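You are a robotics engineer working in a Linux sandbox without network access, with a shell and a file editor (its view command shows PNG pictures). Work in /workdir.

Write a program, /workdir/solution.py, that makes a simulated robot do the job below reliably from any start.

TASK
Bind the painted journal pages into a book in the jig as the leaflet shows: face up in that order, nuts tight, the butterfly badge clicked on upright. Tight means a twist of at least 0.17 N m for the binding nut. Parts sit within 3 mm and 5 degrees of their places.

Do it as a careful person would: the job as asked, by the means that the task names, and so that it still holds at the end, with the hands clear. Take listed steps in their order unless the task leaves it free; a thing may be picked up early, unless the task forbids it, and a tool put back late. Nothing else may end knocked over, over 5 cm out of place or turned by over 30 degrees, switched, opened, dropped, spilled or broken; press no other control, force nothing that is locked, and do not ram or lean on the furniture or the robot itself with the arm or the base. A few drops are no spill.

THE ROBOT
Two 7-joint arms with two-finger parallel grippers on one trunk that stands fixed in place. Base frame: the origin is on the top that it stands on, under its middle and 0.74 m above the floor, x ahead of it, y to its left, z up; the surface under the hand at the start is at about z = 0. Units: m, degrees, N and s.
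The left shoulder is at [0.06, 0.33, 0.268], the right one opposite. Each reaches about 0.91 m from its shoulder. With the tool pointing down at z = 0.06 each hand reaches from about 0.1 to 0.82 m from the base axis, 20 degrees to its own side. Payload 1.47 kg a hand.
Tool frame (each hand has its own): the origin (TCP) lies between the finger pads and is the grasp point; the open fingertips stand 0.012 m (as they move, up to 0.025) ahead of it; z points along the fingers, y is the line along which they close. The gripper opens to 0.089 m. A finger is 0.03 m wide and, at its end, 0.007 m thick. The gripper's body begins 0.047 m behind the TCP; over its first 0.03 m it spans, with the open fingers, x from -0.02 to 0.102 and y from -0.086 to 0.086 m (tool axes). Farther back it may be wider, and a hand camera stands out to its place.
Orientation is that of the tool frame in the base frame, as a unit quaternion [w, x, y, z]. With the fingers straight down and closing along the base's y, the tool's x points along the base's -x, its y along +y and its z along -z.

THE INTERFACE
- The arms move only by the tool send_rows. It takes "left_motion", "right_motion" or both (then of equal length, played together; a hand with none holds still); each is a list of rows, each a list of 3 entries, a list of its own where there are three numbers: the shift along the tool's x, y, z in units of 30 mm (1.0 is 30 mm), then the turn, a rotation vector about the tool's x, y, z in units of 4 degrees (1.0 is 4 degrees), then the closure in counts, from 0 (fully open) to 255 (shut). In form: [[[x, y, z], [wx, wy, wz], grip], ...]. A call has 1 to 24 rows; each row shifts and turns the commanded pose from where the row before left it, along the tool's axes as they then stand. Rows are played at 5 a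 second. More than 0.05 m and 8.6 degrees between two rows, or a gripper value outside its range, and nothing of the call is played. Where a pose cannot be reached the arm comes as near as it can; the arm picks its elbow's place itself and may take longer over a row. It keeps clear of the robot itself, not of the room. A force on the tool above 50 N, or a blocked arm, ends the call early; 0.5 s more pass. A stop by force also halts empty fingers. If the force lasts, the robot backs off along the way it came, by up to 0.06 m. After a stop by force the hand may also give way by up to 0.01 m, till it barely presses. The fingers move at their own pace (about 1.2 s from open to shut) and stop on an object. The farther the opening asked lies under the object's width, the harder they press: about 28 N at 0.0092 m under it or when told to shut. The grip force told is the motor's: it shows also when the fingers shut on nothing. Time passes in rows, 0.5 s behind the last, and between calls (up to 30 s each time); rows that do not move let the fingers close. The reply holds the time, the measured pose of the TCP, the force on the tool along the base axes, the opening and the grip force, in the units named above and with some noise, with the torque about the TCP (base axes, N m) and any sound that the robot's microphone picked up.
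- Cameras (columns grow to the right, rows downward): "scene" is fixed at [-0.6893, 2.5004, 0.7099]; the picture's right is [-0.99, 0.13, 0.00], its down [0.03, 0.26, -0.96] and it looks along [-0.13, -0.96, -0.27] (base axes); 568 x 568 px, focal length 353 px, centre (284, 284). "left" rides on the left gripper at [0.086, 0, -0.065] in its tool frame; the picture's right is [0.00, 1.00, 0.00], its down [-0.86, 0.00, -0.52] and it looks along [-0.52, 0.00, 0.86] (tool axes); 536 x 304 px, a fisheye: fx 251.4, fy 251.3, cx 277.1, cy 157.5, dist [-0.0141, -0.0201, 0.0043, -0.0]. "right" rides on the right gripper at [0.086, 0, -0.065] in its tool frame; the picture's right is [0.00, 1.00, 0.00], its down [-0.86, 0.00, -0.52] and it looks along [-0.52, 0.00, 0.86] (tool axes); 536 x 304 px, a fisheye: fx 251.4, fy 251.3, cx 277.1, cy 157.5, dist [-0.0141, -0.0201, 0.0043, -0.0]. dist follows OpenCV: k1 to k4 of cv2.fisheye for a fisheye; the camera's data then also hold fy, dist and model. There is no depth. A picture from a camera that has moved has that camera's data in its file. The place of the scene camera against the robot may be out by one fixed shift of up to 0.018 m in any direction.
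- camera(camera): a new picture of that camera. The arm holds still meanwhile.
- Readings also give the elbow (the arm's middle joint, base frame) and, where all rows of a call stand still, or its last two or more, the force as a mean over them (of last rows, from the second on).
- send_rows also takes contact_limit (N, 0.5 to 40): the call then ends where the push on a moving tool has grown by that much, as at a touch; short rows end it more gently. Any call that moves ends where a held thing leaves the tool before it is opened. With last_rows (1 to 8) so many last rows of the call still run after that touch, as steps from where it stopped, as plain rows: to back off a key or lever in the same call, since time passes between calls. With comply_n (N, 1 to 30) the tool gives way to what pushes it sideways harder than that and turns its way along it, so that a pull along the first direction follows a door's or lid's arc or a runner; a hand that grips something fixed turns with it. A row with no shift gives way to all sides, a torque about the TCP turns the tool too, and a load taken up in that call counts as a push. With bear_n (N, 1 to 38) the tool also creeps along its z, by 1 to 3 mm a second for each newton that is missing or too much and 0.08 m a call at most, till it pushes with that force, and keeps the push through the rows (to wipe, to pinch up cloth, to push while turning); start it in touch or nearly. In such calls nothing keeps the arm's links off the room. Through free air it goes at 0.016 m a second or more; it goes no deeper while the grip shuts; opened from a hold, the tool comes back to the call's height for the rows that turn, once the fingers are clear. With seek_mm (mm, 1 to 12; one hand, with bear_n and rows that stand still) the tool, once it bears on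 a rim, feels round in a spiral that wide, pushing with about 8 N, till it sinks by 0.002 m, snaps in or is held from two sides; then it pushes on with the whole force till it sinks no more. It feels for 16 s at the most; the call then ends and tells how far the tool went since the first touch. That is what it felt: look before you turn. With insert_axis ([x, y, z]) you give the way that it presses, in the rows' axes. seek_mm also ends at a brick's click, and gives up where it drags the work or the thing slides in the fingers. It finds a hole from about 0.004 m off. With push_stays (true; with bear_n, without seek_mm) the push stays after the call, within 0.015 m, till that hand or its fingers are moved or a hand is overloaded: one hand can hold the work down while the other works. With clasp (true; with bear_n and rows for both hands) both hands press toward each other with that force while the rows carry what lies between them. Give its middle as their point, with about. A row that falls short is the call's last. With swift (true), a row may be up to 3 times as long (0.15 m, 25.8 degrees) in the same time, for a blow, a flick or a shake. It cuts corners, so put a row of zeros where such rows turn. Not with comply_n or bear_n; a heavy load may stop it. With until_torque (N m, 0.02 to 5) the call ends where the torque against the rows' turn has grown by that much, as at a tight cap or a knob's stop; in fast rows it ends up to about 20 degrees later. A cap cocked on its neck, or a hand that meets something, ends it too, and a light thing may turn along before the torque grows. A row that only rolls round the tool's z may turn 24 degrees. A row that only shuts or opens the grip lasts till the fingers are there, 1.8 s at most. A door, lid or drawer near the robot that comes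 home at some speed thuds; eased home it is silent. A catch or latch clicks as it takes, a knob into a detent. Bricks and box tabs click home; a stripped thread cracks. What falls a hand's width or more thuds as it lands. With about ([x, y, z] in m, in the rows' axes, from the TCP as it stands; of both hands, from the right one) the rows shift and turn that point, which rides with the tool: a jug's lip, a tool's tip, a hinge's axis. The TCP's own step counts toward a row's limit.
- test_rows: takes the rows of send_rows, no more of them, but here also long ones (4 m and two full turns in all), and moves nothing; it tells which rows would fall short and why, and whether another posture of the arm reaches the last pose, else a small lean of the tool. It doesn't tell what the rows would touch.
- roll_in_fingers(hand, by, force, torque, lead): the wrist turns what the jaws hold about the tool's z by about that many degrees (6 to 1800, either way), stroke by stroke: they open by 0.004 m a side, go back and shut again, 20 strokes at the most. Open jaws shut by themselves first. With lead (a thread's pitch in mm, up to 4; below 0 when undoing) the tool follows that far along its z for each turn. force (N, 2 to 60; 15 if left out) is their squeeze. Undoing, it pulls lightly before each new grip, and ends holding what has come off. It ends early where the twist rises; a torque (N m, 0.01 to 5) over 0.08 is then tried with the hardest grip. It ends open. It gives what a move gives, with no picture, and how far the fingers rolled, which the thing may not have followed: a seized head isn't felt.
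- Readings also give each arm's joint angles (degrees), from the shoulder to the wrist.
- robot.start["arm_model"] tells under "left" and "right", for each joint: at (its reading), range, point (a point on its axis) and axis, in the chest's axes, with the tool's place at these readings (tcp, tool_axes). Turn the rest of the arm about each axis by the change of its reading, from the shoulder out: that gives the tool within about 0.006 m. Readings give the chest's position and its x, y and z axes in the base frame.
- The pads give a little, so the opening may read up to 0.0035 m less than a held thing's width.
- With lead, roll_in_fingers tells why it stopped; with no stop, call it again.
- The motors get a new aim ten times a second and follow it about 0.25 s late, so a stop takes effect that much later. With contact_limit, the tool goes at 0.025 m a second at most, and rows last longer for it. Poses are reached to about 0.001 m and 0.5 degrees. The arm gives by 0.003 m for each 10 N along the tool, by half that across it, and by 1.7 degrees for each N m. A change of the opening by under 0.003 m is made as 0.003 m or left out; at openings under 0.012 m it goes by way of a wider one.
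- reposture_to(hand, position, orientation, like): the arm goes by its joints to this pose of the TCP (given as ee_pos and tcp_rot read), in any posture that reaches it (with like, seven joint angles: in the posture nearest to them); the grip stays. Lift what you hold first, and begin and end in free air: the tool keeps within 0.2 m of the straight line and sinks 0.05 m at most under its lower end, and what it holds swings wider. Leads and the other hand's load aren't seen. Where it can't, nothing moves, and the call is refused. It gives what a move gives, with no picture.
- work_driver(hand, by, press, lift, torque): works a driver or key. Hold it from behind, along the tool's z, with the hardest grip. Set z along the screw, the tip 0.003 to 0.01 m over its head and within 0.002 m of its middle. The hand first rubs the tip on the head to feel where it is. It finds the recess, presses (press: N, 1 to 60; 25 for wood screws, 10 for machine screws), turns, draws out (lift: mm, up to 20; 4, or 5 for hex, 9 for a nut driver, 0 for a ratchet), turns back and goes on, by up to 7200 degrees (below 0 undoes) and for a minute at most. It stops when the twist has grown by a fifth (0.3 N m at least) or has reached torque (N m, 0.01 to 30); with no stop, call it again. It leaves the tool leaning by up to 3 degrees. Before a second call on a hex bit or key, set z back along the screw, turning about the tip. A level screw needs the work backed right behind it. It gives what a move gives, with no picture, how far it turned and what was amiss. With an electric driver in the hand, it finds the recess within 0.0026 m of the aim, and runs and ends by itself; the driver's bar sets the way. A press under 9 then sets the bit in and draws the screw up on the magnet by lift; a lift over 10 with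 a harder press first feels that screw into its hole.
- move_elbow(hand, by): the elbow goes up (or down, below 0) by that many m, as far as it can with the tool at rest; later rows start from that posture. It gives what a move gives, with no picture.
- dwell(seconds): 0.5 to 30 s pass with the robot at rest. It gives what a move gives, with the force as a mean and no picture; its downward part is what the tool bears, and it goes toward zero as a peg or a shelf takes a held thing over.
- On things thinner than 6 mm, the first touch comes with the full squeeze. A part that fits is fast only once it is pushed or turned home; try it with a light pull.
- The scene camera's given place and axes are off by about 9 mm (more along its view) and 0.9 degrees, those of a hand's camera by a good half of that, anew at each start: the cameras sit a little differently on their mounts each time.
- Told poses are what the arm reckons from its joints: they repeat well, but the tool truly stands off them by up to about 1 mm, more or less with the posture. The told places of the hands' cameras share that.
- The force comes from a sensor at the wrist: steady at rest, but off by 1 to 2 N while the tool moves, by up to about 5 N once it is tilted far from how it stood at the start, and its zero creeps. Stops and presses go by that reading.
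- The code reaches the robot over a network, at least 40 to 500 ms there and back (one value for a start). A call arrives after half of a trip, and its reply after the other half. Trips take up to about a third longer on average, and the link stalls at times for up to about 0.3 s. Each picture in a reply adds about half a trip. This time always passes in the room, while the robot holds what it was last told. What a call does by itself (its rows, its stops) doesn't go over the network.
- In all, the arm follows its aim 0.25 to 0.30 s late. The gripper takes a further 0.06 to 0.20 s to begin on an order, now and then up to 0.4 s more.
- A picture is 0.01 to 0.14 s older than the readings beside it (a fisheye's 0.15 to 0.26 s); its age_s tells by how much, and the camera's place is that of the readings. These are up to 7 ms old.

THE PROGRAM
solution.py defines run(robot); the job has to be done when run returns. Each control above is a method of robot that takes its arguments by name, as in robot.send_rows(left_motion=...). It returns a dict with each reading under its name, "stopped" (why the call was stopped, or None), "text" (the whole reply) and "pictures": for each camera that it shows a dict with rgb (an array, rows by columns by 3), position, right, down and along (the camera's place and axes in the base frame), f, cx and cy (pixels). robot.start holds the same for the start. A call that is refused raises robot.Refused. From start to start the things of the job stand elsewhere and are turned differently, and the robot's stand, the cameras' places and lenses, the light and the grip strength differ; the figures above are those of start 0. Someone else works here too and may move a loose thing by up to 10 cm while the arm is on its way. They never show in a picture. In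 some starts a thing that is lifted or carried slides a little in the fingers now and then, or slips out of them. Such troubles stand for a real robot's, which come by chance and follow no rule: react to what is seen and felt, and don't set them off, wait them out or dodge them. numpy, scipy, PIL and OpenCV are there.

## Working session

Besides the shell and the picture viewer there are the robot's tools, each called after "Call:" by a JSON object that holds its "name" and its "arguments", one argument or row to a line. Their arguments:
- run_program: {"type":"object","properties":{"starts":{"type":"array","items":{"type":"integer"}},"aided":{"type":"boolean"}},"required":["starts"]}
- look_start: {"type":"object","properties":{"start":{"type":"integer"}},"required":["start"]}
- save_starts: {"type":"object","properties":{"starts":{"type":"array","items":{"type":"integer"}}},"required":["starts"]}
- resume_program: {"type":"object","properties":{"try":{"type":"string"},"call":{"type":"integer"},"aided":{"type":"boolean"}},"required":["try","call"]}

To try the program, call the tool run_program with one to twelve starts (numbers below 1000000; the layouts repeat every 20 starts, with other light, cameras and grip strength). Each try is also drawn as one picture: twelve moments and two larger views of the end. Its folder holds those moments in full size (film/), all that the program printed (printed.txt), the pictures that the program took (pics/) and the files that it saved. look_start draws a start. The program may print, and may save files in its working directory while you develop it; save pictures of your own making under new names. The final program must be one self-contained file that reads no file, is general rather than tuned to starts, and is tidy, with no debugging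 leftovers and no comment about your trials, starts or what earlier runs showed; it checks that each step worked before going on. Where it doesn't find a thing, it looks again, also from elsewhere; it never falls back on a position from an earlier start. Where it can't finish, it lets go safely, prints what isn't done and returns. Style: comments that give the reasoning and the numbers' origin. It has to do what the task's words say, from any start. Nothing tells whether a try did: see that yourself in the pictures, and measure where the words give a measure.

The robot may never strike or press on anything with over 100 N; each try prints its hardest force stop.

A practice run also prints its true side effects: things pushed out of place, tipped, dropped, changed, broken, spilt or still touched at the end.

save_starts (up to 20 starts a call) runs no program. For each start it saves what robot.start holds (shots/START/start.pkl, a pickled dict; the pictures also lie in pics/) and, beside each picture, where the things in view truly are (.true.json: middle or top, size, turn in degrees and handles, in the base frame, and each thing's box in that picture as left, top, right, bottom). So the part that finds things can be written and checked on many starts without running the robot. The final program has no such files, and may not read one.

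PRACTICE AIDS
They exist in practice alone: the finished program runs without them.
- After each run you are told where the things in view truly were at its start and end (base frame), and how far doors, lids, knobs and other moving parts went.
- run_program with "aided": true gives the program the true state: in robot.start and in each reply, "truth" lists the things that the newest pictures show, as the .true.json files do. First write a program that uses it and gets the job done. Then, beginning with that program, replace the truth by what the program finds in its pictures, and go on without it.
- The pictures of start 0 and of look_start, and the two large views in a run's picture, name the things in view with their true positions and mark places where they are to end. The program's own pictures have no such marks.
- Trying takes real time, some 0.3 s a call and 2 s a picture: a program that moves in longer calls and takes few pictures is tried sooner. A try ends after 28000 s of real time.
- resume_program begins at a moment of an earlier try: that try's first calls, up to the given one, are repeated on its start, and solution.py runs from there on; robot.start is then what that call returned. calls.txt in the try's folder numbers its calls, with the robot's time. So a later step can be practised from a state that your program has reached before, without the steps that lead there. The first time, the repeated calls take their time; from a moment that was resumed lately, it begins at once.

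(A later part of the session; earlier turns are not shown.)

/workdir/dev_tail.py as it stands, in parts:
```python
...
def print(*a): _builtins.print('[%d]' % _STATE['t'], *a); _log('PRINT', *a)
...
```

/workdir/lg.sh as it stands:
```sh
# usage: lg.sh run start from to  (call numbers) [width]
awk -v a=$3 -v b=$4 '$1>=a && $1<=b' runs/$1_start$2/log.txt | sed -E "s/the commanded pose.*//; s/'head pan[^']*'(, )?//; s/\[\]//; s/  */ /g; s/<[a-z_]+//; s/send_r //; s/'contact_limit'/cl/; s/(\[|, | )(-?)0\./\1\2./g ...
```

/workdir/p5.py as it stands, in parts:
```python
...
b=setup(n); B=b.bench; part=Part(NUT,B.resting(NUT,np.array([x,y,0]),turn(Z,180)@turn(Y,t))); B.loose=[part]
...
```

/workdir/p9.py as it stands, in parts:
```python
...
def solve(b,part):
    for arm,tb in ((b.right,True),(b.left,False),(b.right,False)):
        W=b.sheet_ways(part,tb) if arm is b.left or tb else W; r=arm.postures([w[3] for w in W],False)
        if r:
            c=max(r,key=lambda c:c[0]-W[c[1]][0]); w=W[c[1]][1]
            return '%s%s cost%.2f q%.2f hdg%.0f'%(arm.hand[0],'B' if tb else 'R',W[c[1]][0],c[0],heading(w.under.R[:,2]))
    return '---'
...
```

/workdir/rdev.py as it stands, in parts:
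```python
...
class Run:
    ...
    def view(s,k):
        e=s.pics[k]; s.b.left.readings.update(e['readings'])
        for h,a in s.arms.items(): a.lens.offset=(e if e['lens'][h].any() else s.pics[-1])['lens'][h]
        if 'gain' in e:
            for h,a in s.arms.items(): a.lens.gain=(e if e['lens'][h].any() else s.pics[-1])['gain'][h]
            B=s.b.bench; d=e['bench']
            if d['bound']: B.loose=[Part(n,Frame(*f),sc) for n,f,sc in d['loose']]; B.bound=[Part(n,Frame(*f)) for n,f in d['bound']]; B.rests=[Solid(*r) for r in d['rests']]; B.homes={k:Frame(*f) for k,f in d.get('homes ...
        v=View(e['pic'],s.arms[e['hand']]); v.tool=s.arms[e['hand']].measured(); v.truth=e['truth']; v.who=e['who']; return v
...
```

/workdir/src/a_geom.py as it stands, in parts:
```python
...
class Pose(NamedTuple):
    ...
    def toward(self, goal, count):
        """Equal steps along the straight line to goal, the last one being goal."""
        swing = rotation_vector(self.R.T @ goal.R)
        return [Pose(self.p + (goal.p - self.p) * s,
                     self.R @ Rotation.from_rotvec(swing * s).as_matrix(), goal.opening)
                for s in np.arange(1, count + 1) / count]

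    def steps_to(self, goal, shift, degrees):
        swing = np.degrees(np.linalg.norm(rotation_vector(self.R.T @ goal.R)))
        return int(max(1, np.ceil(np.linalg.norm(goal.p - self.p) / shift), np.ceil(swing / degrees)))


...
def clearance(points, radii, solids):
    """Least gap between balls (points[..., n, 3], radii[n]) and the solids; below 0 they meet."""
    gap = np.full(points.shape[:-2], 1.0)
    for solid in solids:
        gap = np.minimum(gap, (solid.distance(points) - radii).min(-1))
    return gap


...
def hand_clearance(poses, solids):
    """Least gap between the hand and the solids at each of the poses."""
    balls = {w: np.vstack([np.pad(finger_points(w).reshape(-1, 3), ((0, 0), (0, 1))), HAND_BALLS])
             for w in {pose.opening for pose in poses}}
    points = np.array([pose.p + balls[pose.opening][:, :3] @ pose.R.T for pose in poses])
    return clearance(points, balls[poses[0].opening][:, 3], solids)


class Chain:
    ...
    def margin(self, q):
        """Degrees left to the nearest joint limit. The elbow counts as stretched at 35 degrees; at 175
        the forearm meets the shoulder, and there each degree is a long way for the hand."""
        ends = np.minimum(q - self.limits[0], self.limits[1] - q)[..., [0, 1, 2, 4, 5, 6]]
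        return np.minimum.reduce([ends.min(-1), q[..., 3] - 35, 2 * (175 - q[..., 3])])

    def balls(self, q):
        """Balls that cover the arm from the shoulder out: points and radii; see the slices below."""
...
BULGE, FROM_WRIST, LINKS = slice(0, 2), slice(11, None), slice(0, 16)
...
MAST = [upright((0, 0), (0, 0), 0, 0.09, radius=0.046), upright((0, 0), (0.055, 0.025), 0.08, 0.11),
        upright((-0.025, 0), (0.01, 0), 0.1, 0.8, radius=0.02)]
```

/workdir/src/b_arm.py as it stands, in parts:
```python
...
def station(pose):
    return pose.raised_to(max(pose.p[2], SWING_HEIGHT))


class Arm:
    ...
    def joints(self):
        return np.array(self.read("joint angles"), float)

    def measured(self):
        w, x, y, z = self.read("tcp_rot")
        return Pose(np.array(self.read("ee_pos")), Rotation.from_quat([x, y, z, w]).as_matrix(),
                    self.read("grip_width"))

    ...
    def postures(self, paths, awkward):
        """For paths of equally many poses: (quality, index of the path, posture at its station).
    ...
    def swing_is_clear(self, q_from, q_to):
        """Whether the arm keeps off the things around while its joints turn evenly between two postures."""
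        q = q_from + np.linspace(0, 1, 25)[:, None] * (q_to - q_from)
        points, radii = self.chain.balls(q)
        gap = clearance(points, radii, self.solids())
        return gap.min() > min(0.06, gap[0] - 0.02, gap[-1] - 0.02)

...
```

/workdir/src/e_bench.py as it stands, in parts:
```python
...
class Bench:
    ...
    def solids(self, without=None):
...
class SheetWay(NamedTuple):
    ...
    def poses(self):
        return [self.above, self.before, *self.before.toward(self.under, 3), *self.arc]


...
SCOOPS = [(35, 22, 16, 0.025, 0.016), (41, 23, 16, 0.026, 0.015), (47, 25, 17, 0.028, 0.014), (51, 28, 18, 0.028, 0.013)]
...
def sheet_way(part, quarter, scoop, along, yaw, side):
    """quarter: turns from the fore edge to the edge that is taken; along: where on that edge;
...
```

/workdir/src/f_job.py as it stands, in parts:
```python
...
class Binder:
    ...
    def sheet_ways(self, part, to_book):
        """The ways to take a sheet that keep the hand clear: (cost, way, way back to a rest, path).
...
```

```bash
cd /workdir && for r in 029 031; do for d in runs/${r}_start*; do echo $d; grep "take_sheet.*repost\|fetch_sheet.*repost" $d/log.txt | sed -E 's/ +/ /g; s/w 0.*F \[[^]]*\]//' | cut -c1-130 | head -7; done; done | head -150
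```

```text
runs/029_start103
 95 170.5 take_sheet<bind_sheet repost r [0.2598, -0.3463, 0.2004]  [-42, -22, -4, 152, 31, 95, -60] 
 144 239.3 take_sheet<bind_sheet repost r [0.4048, 0.3346, 0.1996]  [68, 37, -10, 83, 46, 31, 31] 
 191 310.2 take_sheet<bind_sheet repost r [0.2566, 0.3234, 0.1999]  [71, 24, 4, 105, 98, 14, -20] 
 262 403.5 take_sheet<bind_sheet repost r [0.4012, 0.1689, 0.1993]  [47, 12, 4, 121, 95, 26, -27] 
 306 470.2 take_sheet<bind_sheet repost r [0.4147, -0.3487, 0.1997]  [-26, 2, -5, 130, 43, 88, -51] 
runs/029_start105
 95 150.8 take_sheet<bind_sheet repost r [0.2343, -0.444, 0.1999]  [-60, -8, 0, 139, 21, 100, -70] ['head pan, tilt: [-1.3, 56.9]'
 146 213.4 take_sheet<bind_sheet repost r [0.3544, 0.2344, 0.2005]  [59, 16, 2, 113, 48, 21, 23] ['head pan, tilt: [-1.3, 56.9]']
 209 284.4 take_sheet<bind_sheet repost r [0.2307, 0.2252, 0.2003]  [72, 7, 2, 126, 112, 17, -35] ['head pan, tilt: [-1.3, 56.9]']
 255 344.5 take_sheet<bind_sheet repost r [0.3759, 0.0671, 0.2001]  [42, -4, 1, 140, 94, 33, 148] ['head pan, tilt: [-1.3, 56.9]']
 300 402.2 take_sheet<bind_sheet repost r [0.3891, -0.4472, 0.2003]  [-42, 9, -2, 120, 35, 96, 122] ['head pan, tilt: [-1.3, 56.9]
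runs/029_start107
 96 147.2 take_sheet<bind_sheet repost r [0.2342, -0.5458, 0.2008]  [-62, 8, -5, 120, 17, 105, -74] 
 139 199.2 take_sheet<bind_sheet repost r [0.3543, 0.1332, 0.2002]  [50, 2, 5, 130, 58, 23, 9] 
 191 260.7 take_sheet<bind_sheet repost r [0.2526, 0.1325, 0.2003]  [63, -7, 4, 141, 73, 18, -1] 
 259 330.9 take_sheet<bind_sheet repost r [0.377, -0.0264, 0.201]  [33, -16, 1, 148, 64, 36, -11] 
 310 389.7 take_sheet<bind_sheet repost r [0.3891, -0.5492, 0.2003]  [-51, 22, -1, 101, 29, 104, -60] 
runs/029_start111
 95 147.7 take_sheet<bind_sheet repost r [0.2592, -0.4961, 0.1997]  [-54, 2, -7, 127, 21, 102, -70] ['head pan, tilt: [-9.7, 60.9]
 140 201.3 take_sheet<bind_sheet repost r [0.4049, 0.1842, 0.2007]  [50, 14, 3, 115, 52, 26, 14] ['head pan, tilt: [-9.7, 60.9]']
 196 266.2 take_sheet<bind_sheet repost r [0.2564, 0.1743, 0.2001]  [60, 0, 7, 134, 106, 22, -33] ['head pan, tilt: [-9.7, 60.9]']
 256 332.9 take_sheet<bind_sheet repost r [0.4018, 0.0199, 0.2]  [36, -6, -1, 142, 87, 39, -32] ['head pan, tilt: [-9.7, 60.9]']
 308 392.3 take_sheet<bind_sheet repost r [0.4145, -0.4991, 0.2007]  [-46, 18, 0, 107, 33, 100, -57] ['head pan, tilt: [-9.7, 60.9
runs/029_start113
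 96 143.1 take_sheet<bind_sheet repost r [0.2605, -0.4971, 0.1997]  [-54, 2, -7, 127, 21, 102, -70] 
 147 201.3 take_sheet<bind_sheet repost r [0.4046, 0.1845, 0.2001]  [51, 14, 3, 115, 51, 26, 14] 
 191 257.6 take_sheet<bind_sheet repost r [0.2555, 0.1777, 0.1998]  [64, 1, 5, 133, 92, 17, -17] 
 248 320.9 take_sheet<bind_sheet repost r [0.4017, 0.0198, 0.2004]  [38, -6, -4, 142, 87, 39, -31] 
 294 373.8 take_sheet<bind_sheet repost r [0.4152, -0.4998, 0.2001]  [-45, 19, -1, 107, 33, 100, -58] 
runs/029_start114
 95 171.0 take_sheet<bind_sheet repost r [0.2347, -0.4942, 0.2002]  [-59, 0, -4, 130, 19, 102, -72] 
 138 236.4 take_sheet<bind_sheet repost r [0.3556, 0.1844, 0.201]  [57, 9, 2, 122, 53, 21, 16] 
 181 306.4 take_sheet<bind_sheet repost r [0.2324, 0.1751, 0.2007]  [62, -1, 8, 135, 111, 19, -35] 
 224 372.2 take_sheet<bind_sheet repost r [0.3766, 0.0167, 0.1997]  [34, -10, 2, 146, 88, 38, 149] 
 282 453.1 take_sheet<bind_sheet repost r [0.389, -0.4971, 0.2003]  [-46, 15, -2, 112, 32, 100, 120] 
 300 485.2 take_sheet<bind_sheet repost r [0.39, -0.4922, 0.2002]  [-44, 14, -5, 113, 33, 99, -59] 
runs/029_start115
 95 167.2 take_sheet<bind_sheet repost r [0.2589, -0.3466, 0.2003]  [-42, -22, -4, 152, 31, 95, -60] 
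 138 228.9 take_sheet<bind_sheet repost r [0.4045, 0.3336, 0.2002]  [68, 37, -10, 84, 46, 31, 30] 
 182 291.8 take_sheet<bind_sheet repost r [0.2553, 0.3223, 0.2001]  [72, 24, 2, 105, 99, 14, -20] 
 228 356.8 take_sheet<bind_sheet repost r [0.402, 0.1766, 0.2]  [51, 12, 3, 118, 63, 23, 4] 
 271 416.2 take_sheet<bind_sheet repost r [0.4132, -0.3487, 0.1998]  [-27, 1, -4, 130, 43, 88, -52] 
runs/029_start117
 95 166.6 take_sheet<bind_sheet repost r [0.2604, -0.3969, 0.2005]  [-47, -13, -5, 144, 27, 97, -64] 
runs/029_start16
 95 160.7 take_sheet<bind_sheet repost r [0.2583, -0.4454, 0.2005]  [-50, -6, -6, 137, 23, 99, -67] 
 144 226.4 take_sheet<bind_sheet repost r [0.4038, 0.2338, 0.201]  [54, 21, 2, 107, 47, 25, 20] 
 198 297.8 take_sheet<bind_sheet repost r [0.2545, 0.2233, 0.1998]  [63, 8, 7, 125, 108, 18, -33] 
 241 356.7 take_sheet<bind_sheet repost r [0.3987, 0.0686, 0.2008]  [38, -1, 3, 136, 91, 35, -30] 
 284 414.8 take_sheet<bind_sheet repost r [0.4128, -0.448, 0.2001]  [-38, 12, -5, 116, 36, 96, -57] 
runs/029_start18
 95 142.9 take_sheet<bind_sheet repost r [0.2348, -0.4947, 0.2]  [-59, 0, -5, 130, 19, 102, -72] 
 141 196.2 take_sheet<bind_sheet repost r [0.3544, 0.1841, 0.2003]  [57, 9, 2, 122, 54, 22, 15] 
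 203 263.7 take_sheet<bind_sheet reposture_to REFUSED it found no way there; nothing moved
 204 265.6 take_sheet<bind_sheet repost r [0.2004, 0.0184, 0.4332]  [67, -25, 1, 110, 0, 85, -30] 
 205 268.6 take_sheet<bind_sheet repost r [0.2319, 0.1743, 0.1998]  [63, -1, 7, 136, 111, 19, -35] 
 266 340.2 take_sheet<bind_sheet repost r [0.376, 0.0169, 0.1999]  [34, -10, 2, 146, 89, 38, 148] 
 312 396.9 take_sheet<bind_sheet repost r [0.3892, -0.4965, 0.1999]  [-45, 15, -3, 112, 32, 100, 120] 
runs/029_start2
 95 151.6 take_sheet<bind_sheet repost r [0.285, -0.4447, 0.2003]  [-48, -3, -6, 134, 26, 98, -66] 
 141 207.2 take_sheet<bind_sheet reposture_to REFUSED it found no way there; nothing moved
 142 209.5 take_sheet<bind_sheet repost r [0.3573, 0.2368, 0.2001]  [57, 17, 4, 113, 48, 20, 22] 
 196 279.3 take_sheet<bind_sheet repost r [0.2806, 0.2252, 0.2006]  [61, 10, 5, 123, 102, 21, -29] 
 214 308.9 take_sheet<bind_sheet repost r [0.2801, 0.2322, 0.1996]  [65, 11, 4, 122, 106, 18, 150] 
 259 368.3 take_sheet<bind_sheet repost r [0.4248, 0.0675, 0.2]  [42, 2, -4, 132, 88, 37, 150] 
 311 432.7 take_sheet<bind_sheet repost r [0.4395, -0.4475, 0.2005]  [-38, 15, -2, 112, 37, 96, 126] 
runs/029_start4
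 95 143.1 take_sheet<bind_sheet repost r [0.2594, -0.4463, 0.2003]  [-51, -5, -6, 136, 24, 100, -68] 
 139 196.8 take_sheet<bind_sheet repost r [0.4038, 0.2365, 0.1996]  [54, 21, 3, 106, 47, 25, 21] 
 188 254.5 take_sheet<bind_sheet repost r [0.2566, 0.225, 0.1997]  [62, 8, 8, 124, 106, 19, -32] 
 241 312.0 take_sheet<bind_sheet repost r [0.4006, 0.0715, 0.1995]  [41, 0, 0, 136, 92, 35, -31] 
 284 363.9 take_sheet<bind_sheet repost r [0.4144, -0.4479, 0.2003]  [-37, 12, -5, 116, 36, 96, -56] 
runs/031_start140
 95 144.7 take_sheet<fetch_sheet repost r [0.3155, -0.491, 0.2002]  [-47, 13, -1, 114, 18, 107, -63] 
 128 184.8 take_sheet<<genexpr> repost r [0.2799, -0.5751, 0.2996]  [-50, -29, 1, 133, 1, 77, -94] 
 131 192.7 take_sheet<<genexpr> repost l [0.3393, 0.0788, 0.4324]  [40, -25, 1, 110, 0, 85, 27] 
 132 195.8 take_sheet<<genexpr> repost l [0.3391, -0.2865, 0.2]  [43, 26, 30, 104, 102, 2, 149] 
 163 248.3 take_sheet<fetch_sheet repost r [0.3135, -0.4968, 0.1998]  [-45, 14, -3, 113, 17, 107, 115] 
 224 315.6 take_sheet<<genexpr> repost r [0.1917, 0.022, 0.433]  [65, -25, 3, 110, 1, 85, 82] 
 225 318.6 take_sheet<<genexpr> repost r [0.2794, -0.5752, 0.2996]  [-47, -30, -1, 133, 0, 77, 87] 
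runs/031_start142
 95 170.3 take_sheet<fetch_sheet repost r [0.285, -0.4447, 0.2004]  [-49, -3, -4, 134, 26, 98, -66] ['head pan, tilt: [-1.5, 63.0]
 122 215.7 take_sheet<<genexpr> repost r [0.2795, -0.5752, 0.3004]  [-50, -30, 1, 133, 1, 77, -94] ['head pan, tilt: [-1.5, 63.0]'
 125 225.0 take_sheet<<genexpr> repost l [0.3973, -0.0546, 0.1998]  [27, 0, 8, 135, 81, 46, -22] ['head pan, tilt: [-1.5, 63.0]']
 156 284.9 take_sheet<fetch_sheet repost r [0.2855, -0.4538, 0.1994]  [-54, -2, 0, 132, 26, 99, 113] ['head pan, tilt: [-1.5, 63.0
 209 359.4 take_sheet<fetch_sheet repost r [0.1903, 0.0226, 0.4333]  [66, -25, 2, 110, 1, 85, 71] ['head pan, tilt: [-1.5, 63.0]']
 210 363.6 take_sheet<fetch_sheet repost r [0.4304, 0.2327, 0.1997]  [27, 59, 58, 51, 148, -52, 66] ['head pan, tilt: [-1.5, 63.0]
runs/031_start145
 95 148.0 take_sheet<fetch_sheet repost r [0.2338, -0.4447, 0.2002]  [-59, -8, -1, 139, 21, 101, -70] 
 122 187.3 take_sheet<<genexpr> repost r [0.2799, -0.5751, 0.3005]  [-50, -30, 1, 132, 1, 77, -94] 
 125 198.3 take_sheet<<genexpr> repost l [0.3392, -0.027, 0.2]  [35, -14, 5, 149, 90, 39, 148] 
 161 257.3 take_sheet<fetch_sheet repost r [0.2273, -0.4605, 0.2001]  [-61, -8, -4, 138, 21, 100, 109] 
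 216 322.6 take_sheet<fetch_sheet repost r [0.1935, 0.021, 0.4334]  [66, -26, 2, 110, 1, 85, 58] 
 217 326.5 take_sheet<fetch_sheet repost r [0.38, 0.2329, 0.2002]  [27, 47, 47, 68, 162, -41, 66] 
 243 367.6 take_sheet<fetch_sheet repost r [0.4092, 0.2507, 0.2003]  [53, 24, 1, 105, 85, 31, 161] 
runs/031_start147
 96 147.9 take_sheet<fetch_sheet repost r [0.2345, -0.5449, 0.2004]  [-62, 8, -5, 120, 17, 105, -75] ['head pan, tilt: [-13.8, 63.
 123 188.6 take_sheet<fetch_sheet repost r [0.2608, -0.4873, 0.1997]  [-62, -1, 0, 131, 24, 100, 105] ['head pan, tilt: [-13.8, 63
 125 192.9 take_sheet<fetch_sheet repost r [0.2605, -0.487, 0.1999]  [-58, -1, -4, 131, 24, 100, -75] ['head pan, tilt: [-13.8, 63
 170 246.4 take_sheet<fetch_sheet repost r [0.3544, 0.1336, 0.2007]  [103, 4, -48, 130, 61, 25, 7] ['head pan, tilt: [-13.8, 63.5]
 197 282.4 take_sheet<fetch_sheet repost r [0.2839, 0.0344, 0.2003]  [77, -17, -31, 146, 47, 39, 7] ['head pan, tilt: [-13.8, 63.5
 250 344.1 take_sheet<fetch_sheet repost r [0.2303, 0.1321, 0.2001]  [64, -8, 6, 143, 74, 16, 1] ['head pan, tilt: [-13.8, 63.5]']
 277 382.4 take_sheet<fetch_sheet repost r [0.2557, 0.0543, 0.1998]  [64, -20, 5, 153, 110, 7, 154] ['head pan, tilt: [-13.8, 63.5
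runs/031_start149
 95 152.2 take_sheet<fetch_sheet repost r [0.2332, -0.495, 0.1995]  [-57, 0, -6, 130, 19, 102, -72] 
 122 194.8 take_sheet<fetch_sheet repost r [0.2741, -0.3785, 0.2003]  [-49, -13, 1, 145, 30, 97, 125] 
 168 254.1 take_sheet<fetch_sheet repost r [0.3781, 0.1828, 0.2001]  [5, 55, 82, 88, 123, -46, 93] 
 195 294.7 take_sheet<<genexpr> repost r [0.2792, -0.5754, 0.3007]  [-48, -30, 0, 133, 0, 77, 87] 
 198 303.3 take_sheet<<genexpr> repost l [0.2344, -0.0027, 0.4328]  [61, -25, 1, 110, 0, 85, -106] 
 199 305.3 take_sheet<<genexpr> repost l [0.3479, -0.0011, 0.2]  [60, 33, 3, 83, -24, 111, -116] 
 230 356.2 take_sheet<fetch_sheet repost r [0.3509, 0.1897, 0.2008]  [17, 37, 52, 86, 168, -34, 63] 
runs/031_start151
 95 168.0 take_sheet<fetch_sheet repost r [0.2603, -0.4964, 0.2]  [-54, 2, -6, 127, 21, 102, -70] ['head pan, tilt: [-7.2, 60.4]']
 122 212.5 take_sheet<<genexpr> repost r [0.2798, -0.5753, 0.3003]  [-49, -29, 1, 132, 1, 77, -94] ['head pan, tilt: [-7.2, 60.4]'
 125 221.2 take_sheet<<genexpr> repost l [0.3839, -0.0731, 0.1998]  [32, -2, 11, 138, 91, 35, -33] ['head pan, tilt: [-7.2, 60.4]'
 156 280.5 take_sheet<fetch_sheet repost r [0.2599, -0.5056, 0.2003]  [-61, 4, 0, 125, 20, 102, 109] ['head pan, tilt: [-7.2, 60.4
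 208 350.6 take_sheet<fetch_sheet repost r [0.4047, 0.1836, 0.2001]  [57, 14, -4, 115, 54, 27, 12] ['head pan, tilt: [-7.2, 60.4]'
 235 395.2 take_sheet<fetch_sheet repost r [0.3255, -0.0888, 0.2]  [15, -23, -1, 157, 68, 63, -16] ['head pan, tilt: [-7.2, 60.4]'
 291 468.6 take_sheet<fetch_sheet repost r [0.2567, 0.1733, 0.2001]  [59, 0, 8, 134, 107, 22, -33] ['head pan, tilt: [-7.2, 60.4]'
runs/031_start154
 95 146.7 take_sheet<fetch_sheet repost r [0.2344, -0.4944, 0.2001]  [-58, 0, -6, 130, 19, 102, -72] 
 128 189.2 take_sheet<<genexpr> repost r [0.2789, -0.5758, 0.3004]  [-50, -29, 1, 132, 1, 77, -94] 
 131 196.3 take_sheet<<genexpr> repost l [0.4031, 0.1771, 0.4329]  [24, -25, 0, 110, 0, 85, -59] 
 132 199.0 take_sheet<<genexpr> repost l [0.3387, -0.1099, 0.1996]  [27, -4, 28, 138, 97, 24, -23] 
 160 239.3 take_sheet<<genexpr> repost r [0.2797, -0.5752, 0.3008]  [-49, -30, 1, 132, 1, 77, -94] 
 175 265.8 take_sheet<<genexpr> repost r [0.2799, -0.5754, 0.3005]  [-50, -29, 1, 132, 1, 77, -94] 
 178 279.6 take_sheet<<genexpr> repost r [0.2684, -0.3288, 0.1997]  [-42, -24, 2, 153, 33, 94, 125] 
runs/031_start157
 95 149.6 take_sheet<fetch_sheet repost r [0.2584, -0.3966, 0.1997]  [-48, -14, -4, 145, 27, 97, -64] 
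 122 190.0 take_sheet<fetch_sheet repost r [0.311, -0.3511, 0.2005]  [-40, -14, 0, 146, 36, 92, 119] 
 179 252.0 take_sheet<fetch_sheet repost r [0.4028, 0.2845, 0.2]  [66, 29, -9, 96, 49, 29, 24] 
 206 293.0 take_sheet<fetch_sheet repost r [0.3154, -0.0452, 0.2001]  [79, -39, -50, 162, 61, 26, 10] 
 252 350.0 take_sheet<fetch_sheet repost r [0.2556, 0.2725, 0.1999]  [67, 16, 6, 115, 103, 16, -27] 
 279 396.2 take_sheet<fetch_sheet repost r [0.336, -0.113, 0.2003]  [12, -29, 2, 159, 63, 57, 152] 
 325 448.6 take_sheet<fetch_sheet repost r [0.3998, 0.1197, 0.2006]  [47, 5, 0, 129, 94, 31, 151] 
```

```bash
cd /workdir && grep "camera" runs/031_start145/log.txt | awk '$1>200 && $1<230' | cut -c1-100; cat > r13.py <<'EOF'
from rdev import *
import sys
run,start,k,name=int(sys.argv[1]),int(sys.argv[2]),int(sys.argv[3]),sys.argv[4]
R=Run(run,start); v=R.view(k); b=R.b
for a in (b.left,b.right): a.aim=a.measured()
part=[p for p in b.bench.loose if name in p.name][0]
print(part.frame.p, part.frame.yaw, b.right.joints())
t=time.time()
ways=b.sheet_ways(part,True); print(len(ways),'ways',time.time()-t)
costs=np.array([w[0] for w in ways])
res=b.right.postures([w[3] for w in ways],False); print(len(res),'postures',time.time()-t)
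for qual,i,q in sorted(res,key=lambda c:costs[c[1]]-c[0])[:15]:
    now=b.right.joints()
    print('%.2f cost %.2f'%(qual,costs[i]),ways[i][1].under.p,np.round(q).astype(int), b.right.swing_is_clear(now,q))
EOF
python3 r13.py 31 145 33 yellow
```

```text
 203  304.9 bind_sheet camera left #30
 214  318.7 look_at<examine camera right #31
 221  328.7 check_still_there<take_sheet camera right #32
[0.3588 0.3153 0.0315] -3.044609674544337 [ 70.1  32.4   1.3  91.9 -20.8  42.3  55.3]
8 ways 0.3722994327545166
13 postures 0.5469520092010498
0.28 cost 0.35 [0.3806 0.2549 0.045 ] [ 28  46  46  68 164 -41  65] False
0.03 cost 0.22 [0.3557 0.2563 0.045 ] [ 65  17  -4 113  51  22  21] True
0.03 cost 0.22 [0.3557 0.2563 0.045 ] [ 58  16   4 114  48  20  23] True
0.02 cost 0.22 [0.3557 0.2563 0.045 ] [ 66  17  -5 113  52  22  20] True
0.02 cost 0.22 [0.3557 0.2563 0.045 ] [ 67  17  -7 113  53  22  20] True
0.01 cost 0.22 [0.3557 0.2563 0.045 ] [ 78  17 -18 112  57  25  17] True
-0.02 cost 0.22 [0.3557 0.2563 0.045 ] [ 92  20 -35 112  64  29  14] True
0.21 cost 0.46 [0.4026 0.2538 0.045 ] [ 26  51  52  63 156 -45  67] False
-0.03 cost 0.22 [0.3557 0.2563 0.045 ] [ 31  41  39  74 172 -37  63] False
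-0.04 cost 0.22 [0.3557 0.2563 0.045 ] [101  23 -45 111  69  33  12] True
-0.04 cost 0.22 [0.3557 0.2563 0.045 ] [101  23 -45 111  69  33  12] True
-0.08 cost 0.22 [0.3557 0.2563 0.045 ] [  31   41   39   74  172  -37 -117] False
0.07 cost 0.46 [0.4026 0.2538 0.045 ] [   4   34   57  110  -14   17 -117] True
```

```bash
cd /workdir && cat >> r13.py <<'EOF'
def trace(arm,path,q):
    path=[station(path[0]),*path]; q=q[None]
    for k in range(1,len(path)):
        for pose in path[k-1].toward(path[k],path[k-1].steps_to(path[k],.05,15)):
            q,e=arm.chain.solve(q,pose.p[None],pose.R[None],4)
            pts,rad=arm.chain.balls(q); other=arm.other.chain.balls(arm.other.joints()[None])[0]
            g=lambda p,r,o,ro:(np.linalg.norm(p[:,:,None]-o[:,None],axis=-1)-r[:,None]-ro).min()
            ends=pts[:,FROM_WRIST],rad[FROM_WRIST]
            print(k,pose.p,np.round(q[0]).astype(int),'margin %.0f'%arm.chain.margin(q)[0],'other %.3f bulge %.3f mast %.3f col %.3f things %.3f'%(g(pts,rad,other,rad),g(*ends,pts[:,BULGE],rad[BULGE]),clearance(pts,rad,MAST+arm.other.column)[0],clearance(*ends,arm.column)[0],clearance(pts[:,LINKS],rad[LINKS],arm.solids())[0]))
qual,i,q=sorted(res,key=lambda c:costs[c[1]]-c[0])[2]
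trace(b.right,ways[i][3],q)
print(b.right.chain.limits)
EOF
python3 r13.py 31 145 31 yellow | tail -32
```

```text
0.02 cost 0.22 [0.356  0.2563 0.045 ] [ 66  17  -5 113  52  23  19] True
0.02 cost 0.22 [0.356  0.2563 0.045 ] [ 67  17  -7 113  53  23  19] True
0.14 cost 0.35 [0.381  0.2553 0.045 ] [ 26  48  50  68 159 -42  67] False
0.01 cost 0.22 [0.356  0.2563 0.045 ] [ 77  18 -18 112  58  25  16] True
-0.02 cost 0.22 [0.356  0.2563 0.045 ] [ 92  20 -35 111  65  30  13] True
-0.04 cost 0.22 [0.356  0.2563 0.045 ] [100  23 -45 111  69  33  11] True
-0.04 cost 0.22 [0.356  0.2563 0.045 ] [101  23 -45 111  69  33  11] True
0.10 cost 0.46 [0.403  0.2544 0.045 ] [ 25  53  56  62 152 -46  68] False
0.07 cost 0.46 [0.403  0.2544 0.045 ] [   4   34   57  110  -14   18 -118] True
1 [0.3551 0.2343 0.1611] [ 55  21   7 114  55  17  15] margin 79 other 0.162 bulge 0.267 mast 0.162 col 0.311 things 0.162
1 [0.3551 0.2343 0.1222] [ 53  25  11 113  62  13   6] margin 78 other 0.160 bulge 0.265 mast 0.168 col 0.315 things 0.144
2 [0.3556 0.2453 0.0836] [ 51  32  14 109  67  10   0] margin 74 other 0.150 bulge 0.272 mast 0.172 col 0.330 things 0.126
2 [0.356  0.2563 0.045 ] [ 50  39  17 105  71   6  -7] margin 70 other 0.138 bulge 0.281 mast 0.176 col 0.347 things 0.087
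3 [0.356  0.2564 0.0601] [ 31  44  38 101 112   3 -59] margin 63 other 0.164 bulge 0.273 mast 0.185 col 0.358 things 0.081
3 [0.356  0.2565 0.0752] [ 31  40  31 107 128  21 -74] margin 47 other 0.201 bulge 0.263 mast 0.186 col 0.340 things 0.071
4 [0.356  0.2565 0.1052] [ 29  36  34 108 126  19 -69] margin 49 other 0.188 bulge 0.258 mast 0.188 col 0.335 things 0.101
4 [0.356  0.2565 0.1352] [ 28  33  36 108 122  17 -63] margin 53 other 0.177 bulge 0.254 mast 0.190 col 0.331 things 0.130
5 [0.3435 0.2192 0.1341] [ 22  27  36 119 127  28 -70] margin 48 other 0.185 bulge 0.221 mast 0.194 col 0.292 things 0.113
5 [0.331  0.1819 0.133 ] [ 17  22  36 130 129  39 -74] margin 46 other 0.189 bulge 0.189 mast 0.197 col 0.254 things 0.090
5 [0.3185 0.1446 0.1319] [ 12  18  36 139 129  50 -76] margin 46 other 0.200 bulge 0.159 mast 0.198 col 0.217 things 0.078
5 [0.306  0.1073 0.1308] [  8  16  35 146 126  60 -79] margin 49 other 0.216 bulge 0.134 mast 0.197 col 0.185 things 0.079
6 [0.3026 0.0657 0.1308] [  4  11  33 152 121  65 -78] margin 45 other 0.243 bulge 0.115 mast 0.194 col 0.157 things 0.079
6 [0.2991 0.024  0.1308] [ -1   7  30 158 115  69 -77] margin 35 other 0.273 bulge 0.100 mast 0.196 col 0.133 things 0.082
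6 [ 0.2957 -0.0176  0.1308] [ -5   4  26 162 107  74 -76] margin 26 other 0.305 bulge 0.090 mast 0.202 col 0.113 things 0.092
6 [ 0.2923 -0.0593  0.1308] [-10   1  21 165  98  77 -76] margin 21 other 0.339 bulge 0.085 mast 0.205 col 0.099 things 0.091
6 [ 0.2888 -0.1009  0.1308] [-16   0  15 166  87  80 -76] margin 18 other 0.374 bulge 0.087 mast 0.208 col 0.092 things 0.089
6 [ 0.2854 -0.1426  0.1308] [-21   0  10 166  76  83 -76] margin 18 other 0.410 bulge 0.094 mast 0.212 col 0.094 things 0.082
7 [ 0.2605 -0.1175  0.0998] [-18   7  13 168  84  79 -85] margin 14 other 0.386 bulge 0.081 mast 0.208 col 0.086 things 0.059
7 [ 0.2355 -0.0925  0.0688] [-15  17  16 168  92  75 -95] margin 13 other 0.367 bulge 0.077 mast 0.173 col 0.080 things 0.038
8 [ 0.2355 -0.1153  0.0632] [-12  -2  19 174  94  66 -82] margin 2 other 0.381 bulge 0.048 mast 0.180 col 0.055 things 0.070
[[-175. -116. -175.   -3. -175.  -95. -175.]
 [ 175.  118.  175.  181.  175.  178.  175.]]
```

```bash
cd /workdir && grep "camera" runs/031_start140/log.txt | awk '$1>360 && $1<420' | cut -c1-100; sh lg.sh 031 140 368 395 150
```

```text
 362  522.6 see_held_sheet<thread_sheet camera left #49
 370  531.6 bind_sheet camera left #50
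 381  546.1 look_at<examine camera right #51
 390  566.4 check_still_there<take_sheet camera left #52
 408  595.5 look_at<examine camera right #53
 414  600.2 look_at<examine camera right #54
 368 530.5 release_sheet r [.334 -.1742 .1489] w .012 F [.0 .3 -.3] 
 370 531.6 bind_sheet camera left #50
 370 531.6 fit bind_sheet [ .2856 -.0702 .0366] y-0.2 tilt0.2 sh0.86 | TRUE red pa [.286 -.07 .033] y-90.0 t0 z[.032 .035]
 370 531.6 PRINT done lay the yellow page on the posts
 371 533.0 look_at l [.2855 .0383 .1992] w .0883 F [-.1 -.3 -.7] 
 372 535.8 look_at repost l [.2797 .5757 .3] w .0883 F [-.1 -.4 -.3] [-50 -29 1 132 1 77 -94] 
 374 536.7 look_at l [.2801 .5753 .2998] w .0883 F [.1 -.3 -.3] 
 375 537.9 look_at r [.3346 -.1748 .1992] w .012 F [.2 .0 .0] 
 376 541.9 look_at repost r [.2531 .2054 .1998] w .012 F [.8 .1 .0] [60 9 8 117 10 36 -28] 
 378 543.0 look_at r [.2542 .2053 .1416] w .012 F [.2 .0 .8] 
 379 545.0 look_at r [.254 .2046 .1411] w .0888 F [.0 -.4 .3] 
 381 546.1 look_at camera right #51
 381 546.1 fit examine [.2521 .2654 .0315] y1.8 tilt0.0 sh0.73 | TRUE teal p [.253 .265 .03] y-88.0 t0 z[.029 .032]
 382 548.1 take_sheet<> r [.2536 .2044 .2002] w .0888 F [.3 -.1 -.1] 
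 383 551.8 take_sheet<> repost r [.2809 -.5745 .3005] w .0888 F [.2 .0 .2] [-46 -29 -1 132 0 77 -48] 
 385 553.5 take_sheet<> r [.2803 -.5752 .3004] w .0888 F [.2 .0 .3] 
 386 564.0 take_sheet<> repost l [.23 .1731 .1999] w .0883 F [.3 -.3 -.4] [58 -2 6 133 -19 102 -109] 
 388 565.3 take_sheet<> l [.2302 .1738 .112] w .0883 F [.3 .4 -.7] 
 390 566.4 check_still_there camera left #52
 390 566.4 fit check_still_there [.253 .2656 .0315] y2.1 tilt0.0 sh0.76 | TRUE teal p [.253 .265 .03] y-88.0 t0 z[.029 .032]
 391 568.7 take_sheet<> l [.23 .1731 .0621] w .0248 F [.1 -.3 -.5] 
 392 570.9 take_sheet<> l {cl: 5} [.2293 .2019 .0424] w .0248 F [.3 .0 -.5] 
 393 572.1 take_sheet<> l [.2289 .2049 .0699] w .0248 F [-.2 -.1 -.4] 
 394 573.7 take_sheet<> l [.229 .2049 .0697] w .0024 F [.0 -.1 -.3] 
 395 574.9 take_sheet<> l [.2284 .2048 .1287] w .0024 F [.2 .2 -.7] 
```

```bash
cd /workdir && cat > r13.py <<'EOF'
from rdev import *
import sys
run,start,k,name=int(sys.argv[1]),int(sys.argv[2]),int(sys.argv[3]),sys.argv[4]
R=Run(run,start); v=R.view(k); b=R.b
for a in (b.left,b.right): a.aim=a.measured()
part=[p for p in b.bench.loose if name in p.name][0]
for p in b.bench.loose: print(p.name,p.frame.p,'%.1f'%p.frame.yaw)
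t=time.time()
ways=b.sheet_ways(part,True); print(len(ways),'ways',time.time()-t)
costs=np.array([w[0] for w in ways])
res=b.right.postures([w[3] for w in ways],False); print(len(res),'postures',time.time()-t)
for qual,i,q in sorted(res,key=lambda c:costs[c[1]]-c[0])[:8]:
    now=b.right.joints()
    print('%.2f cost %.2f'%(qual,costs[i]),ways[i][1].under.p,np.round(q).astype(int), b.right.swing_is_clear(now,q))
solids=b.bench.solids(without=part)
for rank,scoop in enumerate(SCOOPS):
    print(rank,[[int(1e4*hand_clearance(sheet_way(part,0,scoop,along,yaw,1).poses(),solids).min()) for yaw in (0,-15,15)] for along in (0,-.025,.025,-.047,.047)])
def trace(arm,path,q):
    path=[station(path[0]),*path]; q=q[None]
    for k in range(1,len(path)):
        for pose in path[k-1].toward(path[k],path[k-1].steps_to(path[k],.05,15)):
            q,e=arm.chain.solve(q,pose.p[None],pose.R[None],4)
            pts,rad=arm.chain.balls(q); other=arm.other.chain.balls(arm.other.joints()[None])[0]
            g=lambda p,r,o,ro:(np.linalg.norm(p[:,:,None]-o[:,None],axis=-1)-r[:,None]-ro).min()
            ends=pts[:,FROM_WRIST],rad[FROM_WRIST]
            print(k,pose.p,np.round(q[0]).astype(int),'e%.3f m%.0f'%(e[0],arm.chain.margin(q)[0]),'oth %.3f bul %.3f mast %.3f col %.3f th %.3f'%(g(pts,rad,other,rad),g(*ends,pts[:,BULGE],rad[BULGE]),clearance(pts,rad,MAST+arm.other.column)[0],clearance(*ends,arm.column)[0],clearance(pts[:,LINKS],rad[LINKS],arm.solids())[0]))
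if len(sys.argv)>5:
    i=np.argmin(costs); p=station(ways[i][3][0]); q,e=b.right.chain.solve(np.array([eval(sys.argv[5])],float),p.p[None],p.R[None],30)
    trace(b.right,ways[i][3],q[0])
EOF
python3 r13.py 31 140 52 teal 63,8,7,125,108,18,-33
```

```text
teal page [0.2521 0.2654 0.0315] 1.8
white page [0.4099 0.1099 0.0315] -4.9
front cover [ 0.4094 -0.4046  0.032 ] 2.6
spine strip [ 0.2653 -0.234   0.037 ] 0.0
nut [0.2733 0.1876 0.02  ] 0.0
nut [0.2193 0.1736 0.02  ] 0.0
badge [0.3953 0.0216 0.02  ] 0.0
0 ways 0.3971374034881592
0 postures 0.39725756645202637
0 [[2, -30, -19], [31, 2, 2], [1, -16, -11], [31, 2, 2], [16, 2, 2]]
1 [[-12, -15, -3], [32, 12, 12], [-18, -3, -29], [32, 12, 12], [25, 12, 3]]
2 [[-28, 1, 11], [33, 11, 11], [-29, -20, -17], [33, 11, 11], [33, 11, 1]]
3 [[-16, 2, 0], [38, 14, 14], [-16, -23, -13], [38, 14, 14], [28, 14, 14]]Traceback (most recent call last):
  File "/workdir/r13.py", line 28, in <module>
    i=np.argmin(costs); p=station(ways[i][3][0]); q,e=b.right.chain.solve(np.array([eval(sys.argv[5])],float),p.p[None],p.R[None],30)
    return _wrapfunc(a, 'argmin', axis=axis, out=out, **kwds)
    return bound(*args, **kwds)
ValueError: attempt to get argmin of an empty sequence
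```

```bash
cd /workdir && sh lg.sh 031 145 372 392 190; echo ...; sh lg.sh 031 145 696 713 190
```

```text
 372 543.9 take_sheet<> repost l [.3577 .2659 .2] w .0884 F [-.1 -.3 -.4] [-6 5 7 119 12 98 -74] 
 374 545.0 take_sheet<> l [.3578 .2667 .1392] w .0884 F [-.2 -.3 -.5] 
 376 546.1 check_still_there camera left #52
 376 546.1 fit check_still_there [.2935 .1968 .0316] y16.7 tilt18.9 sh0.83 | TRUE teal p [.293 .198 .03] y-73.0 t19 z[.009 .051]
 377 548.3 take_sheet<> l [.3573 .2662 .0892] w .026 F [.2 .0 -.6] 
 378 550.5 take_sheet<> l {cl: 5} [.3332 .2591 .0644] w .026 F [.1 -.1 -.2] 
 379 551.8 take_sheet<> l [.3343 .2595 .0688] w .026 F [.0 -.3 -.6] 
 380 553.2 take_sheet<> l [.3342 .2594 .069] w .0027 F [-.1 -.3 .6] 
 381 554.4 take_sheet<> l [.3339 .2596 .1289] w .0024 F [.0 -.2 -.8] 
 382 556.2 return_sheet l [.2603 .3645 .1331] w .0024 F [5.5 -.8 1.0] 
 383 558.0 return_sheet l [.2701 .3662 .0747] w .008 F [21.1 3.6 3.6] 
 383 558.0 PRINT the left hand did not get where it was sent: None
 384 559.1 make_safe l [.2668 .3658 .1001] w .0053 F [14.9 2.7 4.9] 
 385 560.3 look_at l [.2587 .3632 .1975] w .0024 F [-.1 -.3 -.7] 
 387 561.2 look_at l {cl: 5} [.2602 .3635 .1996] w .0024 F [.2 -.3 -.7] 
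 388 562.9 look_at repost l [.2798 .5755 .2996] w .0024 F [.0 -.5 -.6] [-50 -29 1 132 0 77 -94] 
 390 563.8 look_at l [.2801 .5756 .3005] w .0024 F [.1 -.5 -.4] 
 391 567.0 look_at repost r [.1871 .024 .4332] w .0884 F [-.5 .3 .2] [68 -25 2 110 1 85 -56] 
 392 568.7 look_at repost r [.2363 .2659 .1996] w .0884 F [-.2 .0 .1] [69 22 0 98 20 50 -63] 
...
 696 1003.6 take_sheet<> repost l [.3513 -.0474 .1997] w .0887 F [-.1 .0 -.3] [37 -6 0 142 82 46 -20] 
 698 1004.9 take_sheet<> l [.3514 -.0468 .115] w .0887 F [.3 .5 -.4] 
 700 1006.0 check_still_there camera left #94
 700 1006.0 fit check_still_there [ .2982 -.1405 .0333] y0.4 tilt13.7 sh0.55 | TRUE front [.298 -.142 .034] y-91.0 t13 z[.009 .058]
 701 1008.3 take_sheet<> l [.3511 -.0473 .0648] w .0252 F [-.2 .3 -.4] 
 702 1010.3 take_sheet<> l {cl: 5} [.3478 -.0765 .0448] w .0252 F [-.2 -.4 -.2] 
 703 1011.5 take_sheet<> l [.3507 -.0788 .0618] w .0252 F [-.1 .0 -.5] 
 704 1012.9 take_sheet<> l [.3507 -.0789 .062] w .0032 F [.0 -.2 .1] 
 705 1014.2 take_sheet<> l [.35 -.0789 .122] w .0027 F [-.6 -.1 -.4] 
 706 1016.6 return_sheet l [.2463 -.2921 .1324] w .0027 F [.2 .5 -1.3] 
 707 1018.4 return_sheet l [.2515 -.2918 .0756] w .0032 F [5.3 .3 2.1] 
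 707 1018.4 PRINT the left hand did not get where it was sent: None
 708 1019.4 make_safe l [.2511 -.2902 .0943] w .0032 F [5.0 .0 -3.4] 
 710 1020.4 make_safe l {cl: 5} [.2514 -.2918 .1002] w .0032 F [4.3 .8 -3.2] 
 711 1021.6 return_sheet l [.2411 -.2941 .136] w .0027 F [1.0 .1 -1.1] 
 711 1021.6 PRINT the left hand did not get where it was sent: None
 712 1022.6 return_sheet l [.2451 -.2923 .1361] w .0027 F [-.1 -.4 -.8] 
 713 1024.6 return_sheet l [.2515 -.2925 .0766] w .0032 F [6.2 .8 2.6] 
 713 1024.6 PRINT the left hand did not get where it was sent: None
 713 1024.6 PRINT FAILED lay the front cover on the posts
```

```bash
cd /workdir && ls runs/031_start145 runs/031_start145/film; ls runs/031_start145/pics | tail -3; tail -12 runs/031_start145/printed.txt | cut -c1-300
```

```text
runs/031_start145:
calls.txt
data.pkl
film
film.png
log.txt
pics
printed.txt
solution.py

runs/031_start145/film:
00_0s.png
01_40s.png
02_69s.png
03_140s.png
04_198s.png
05_252s.png
06_347s.png
07_431s.png
08_593s.png
09_827s.png
10_919s.png
11_1025s.png
741_right.png
751_left.json
751_left.png
[628]   no teal page is to be seen
[691]   no teal page is to be seen
[691] FAILED lay the teal page on the posts
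[736]   the white page no longer shows where it was
[838]   forced drop at 10/15
[873]   the jaws did not shut on the white page alone
[934] done lay the white page on the posts
[970]   forced drop at 9/11
[1018]   the left hand did not get where it was sent: None
[1021]   the left hand did not get where it was sent: None
[1024]   the left hand did not get where it was sent: None
[1024] FAILED lay the front cover on the posts
```

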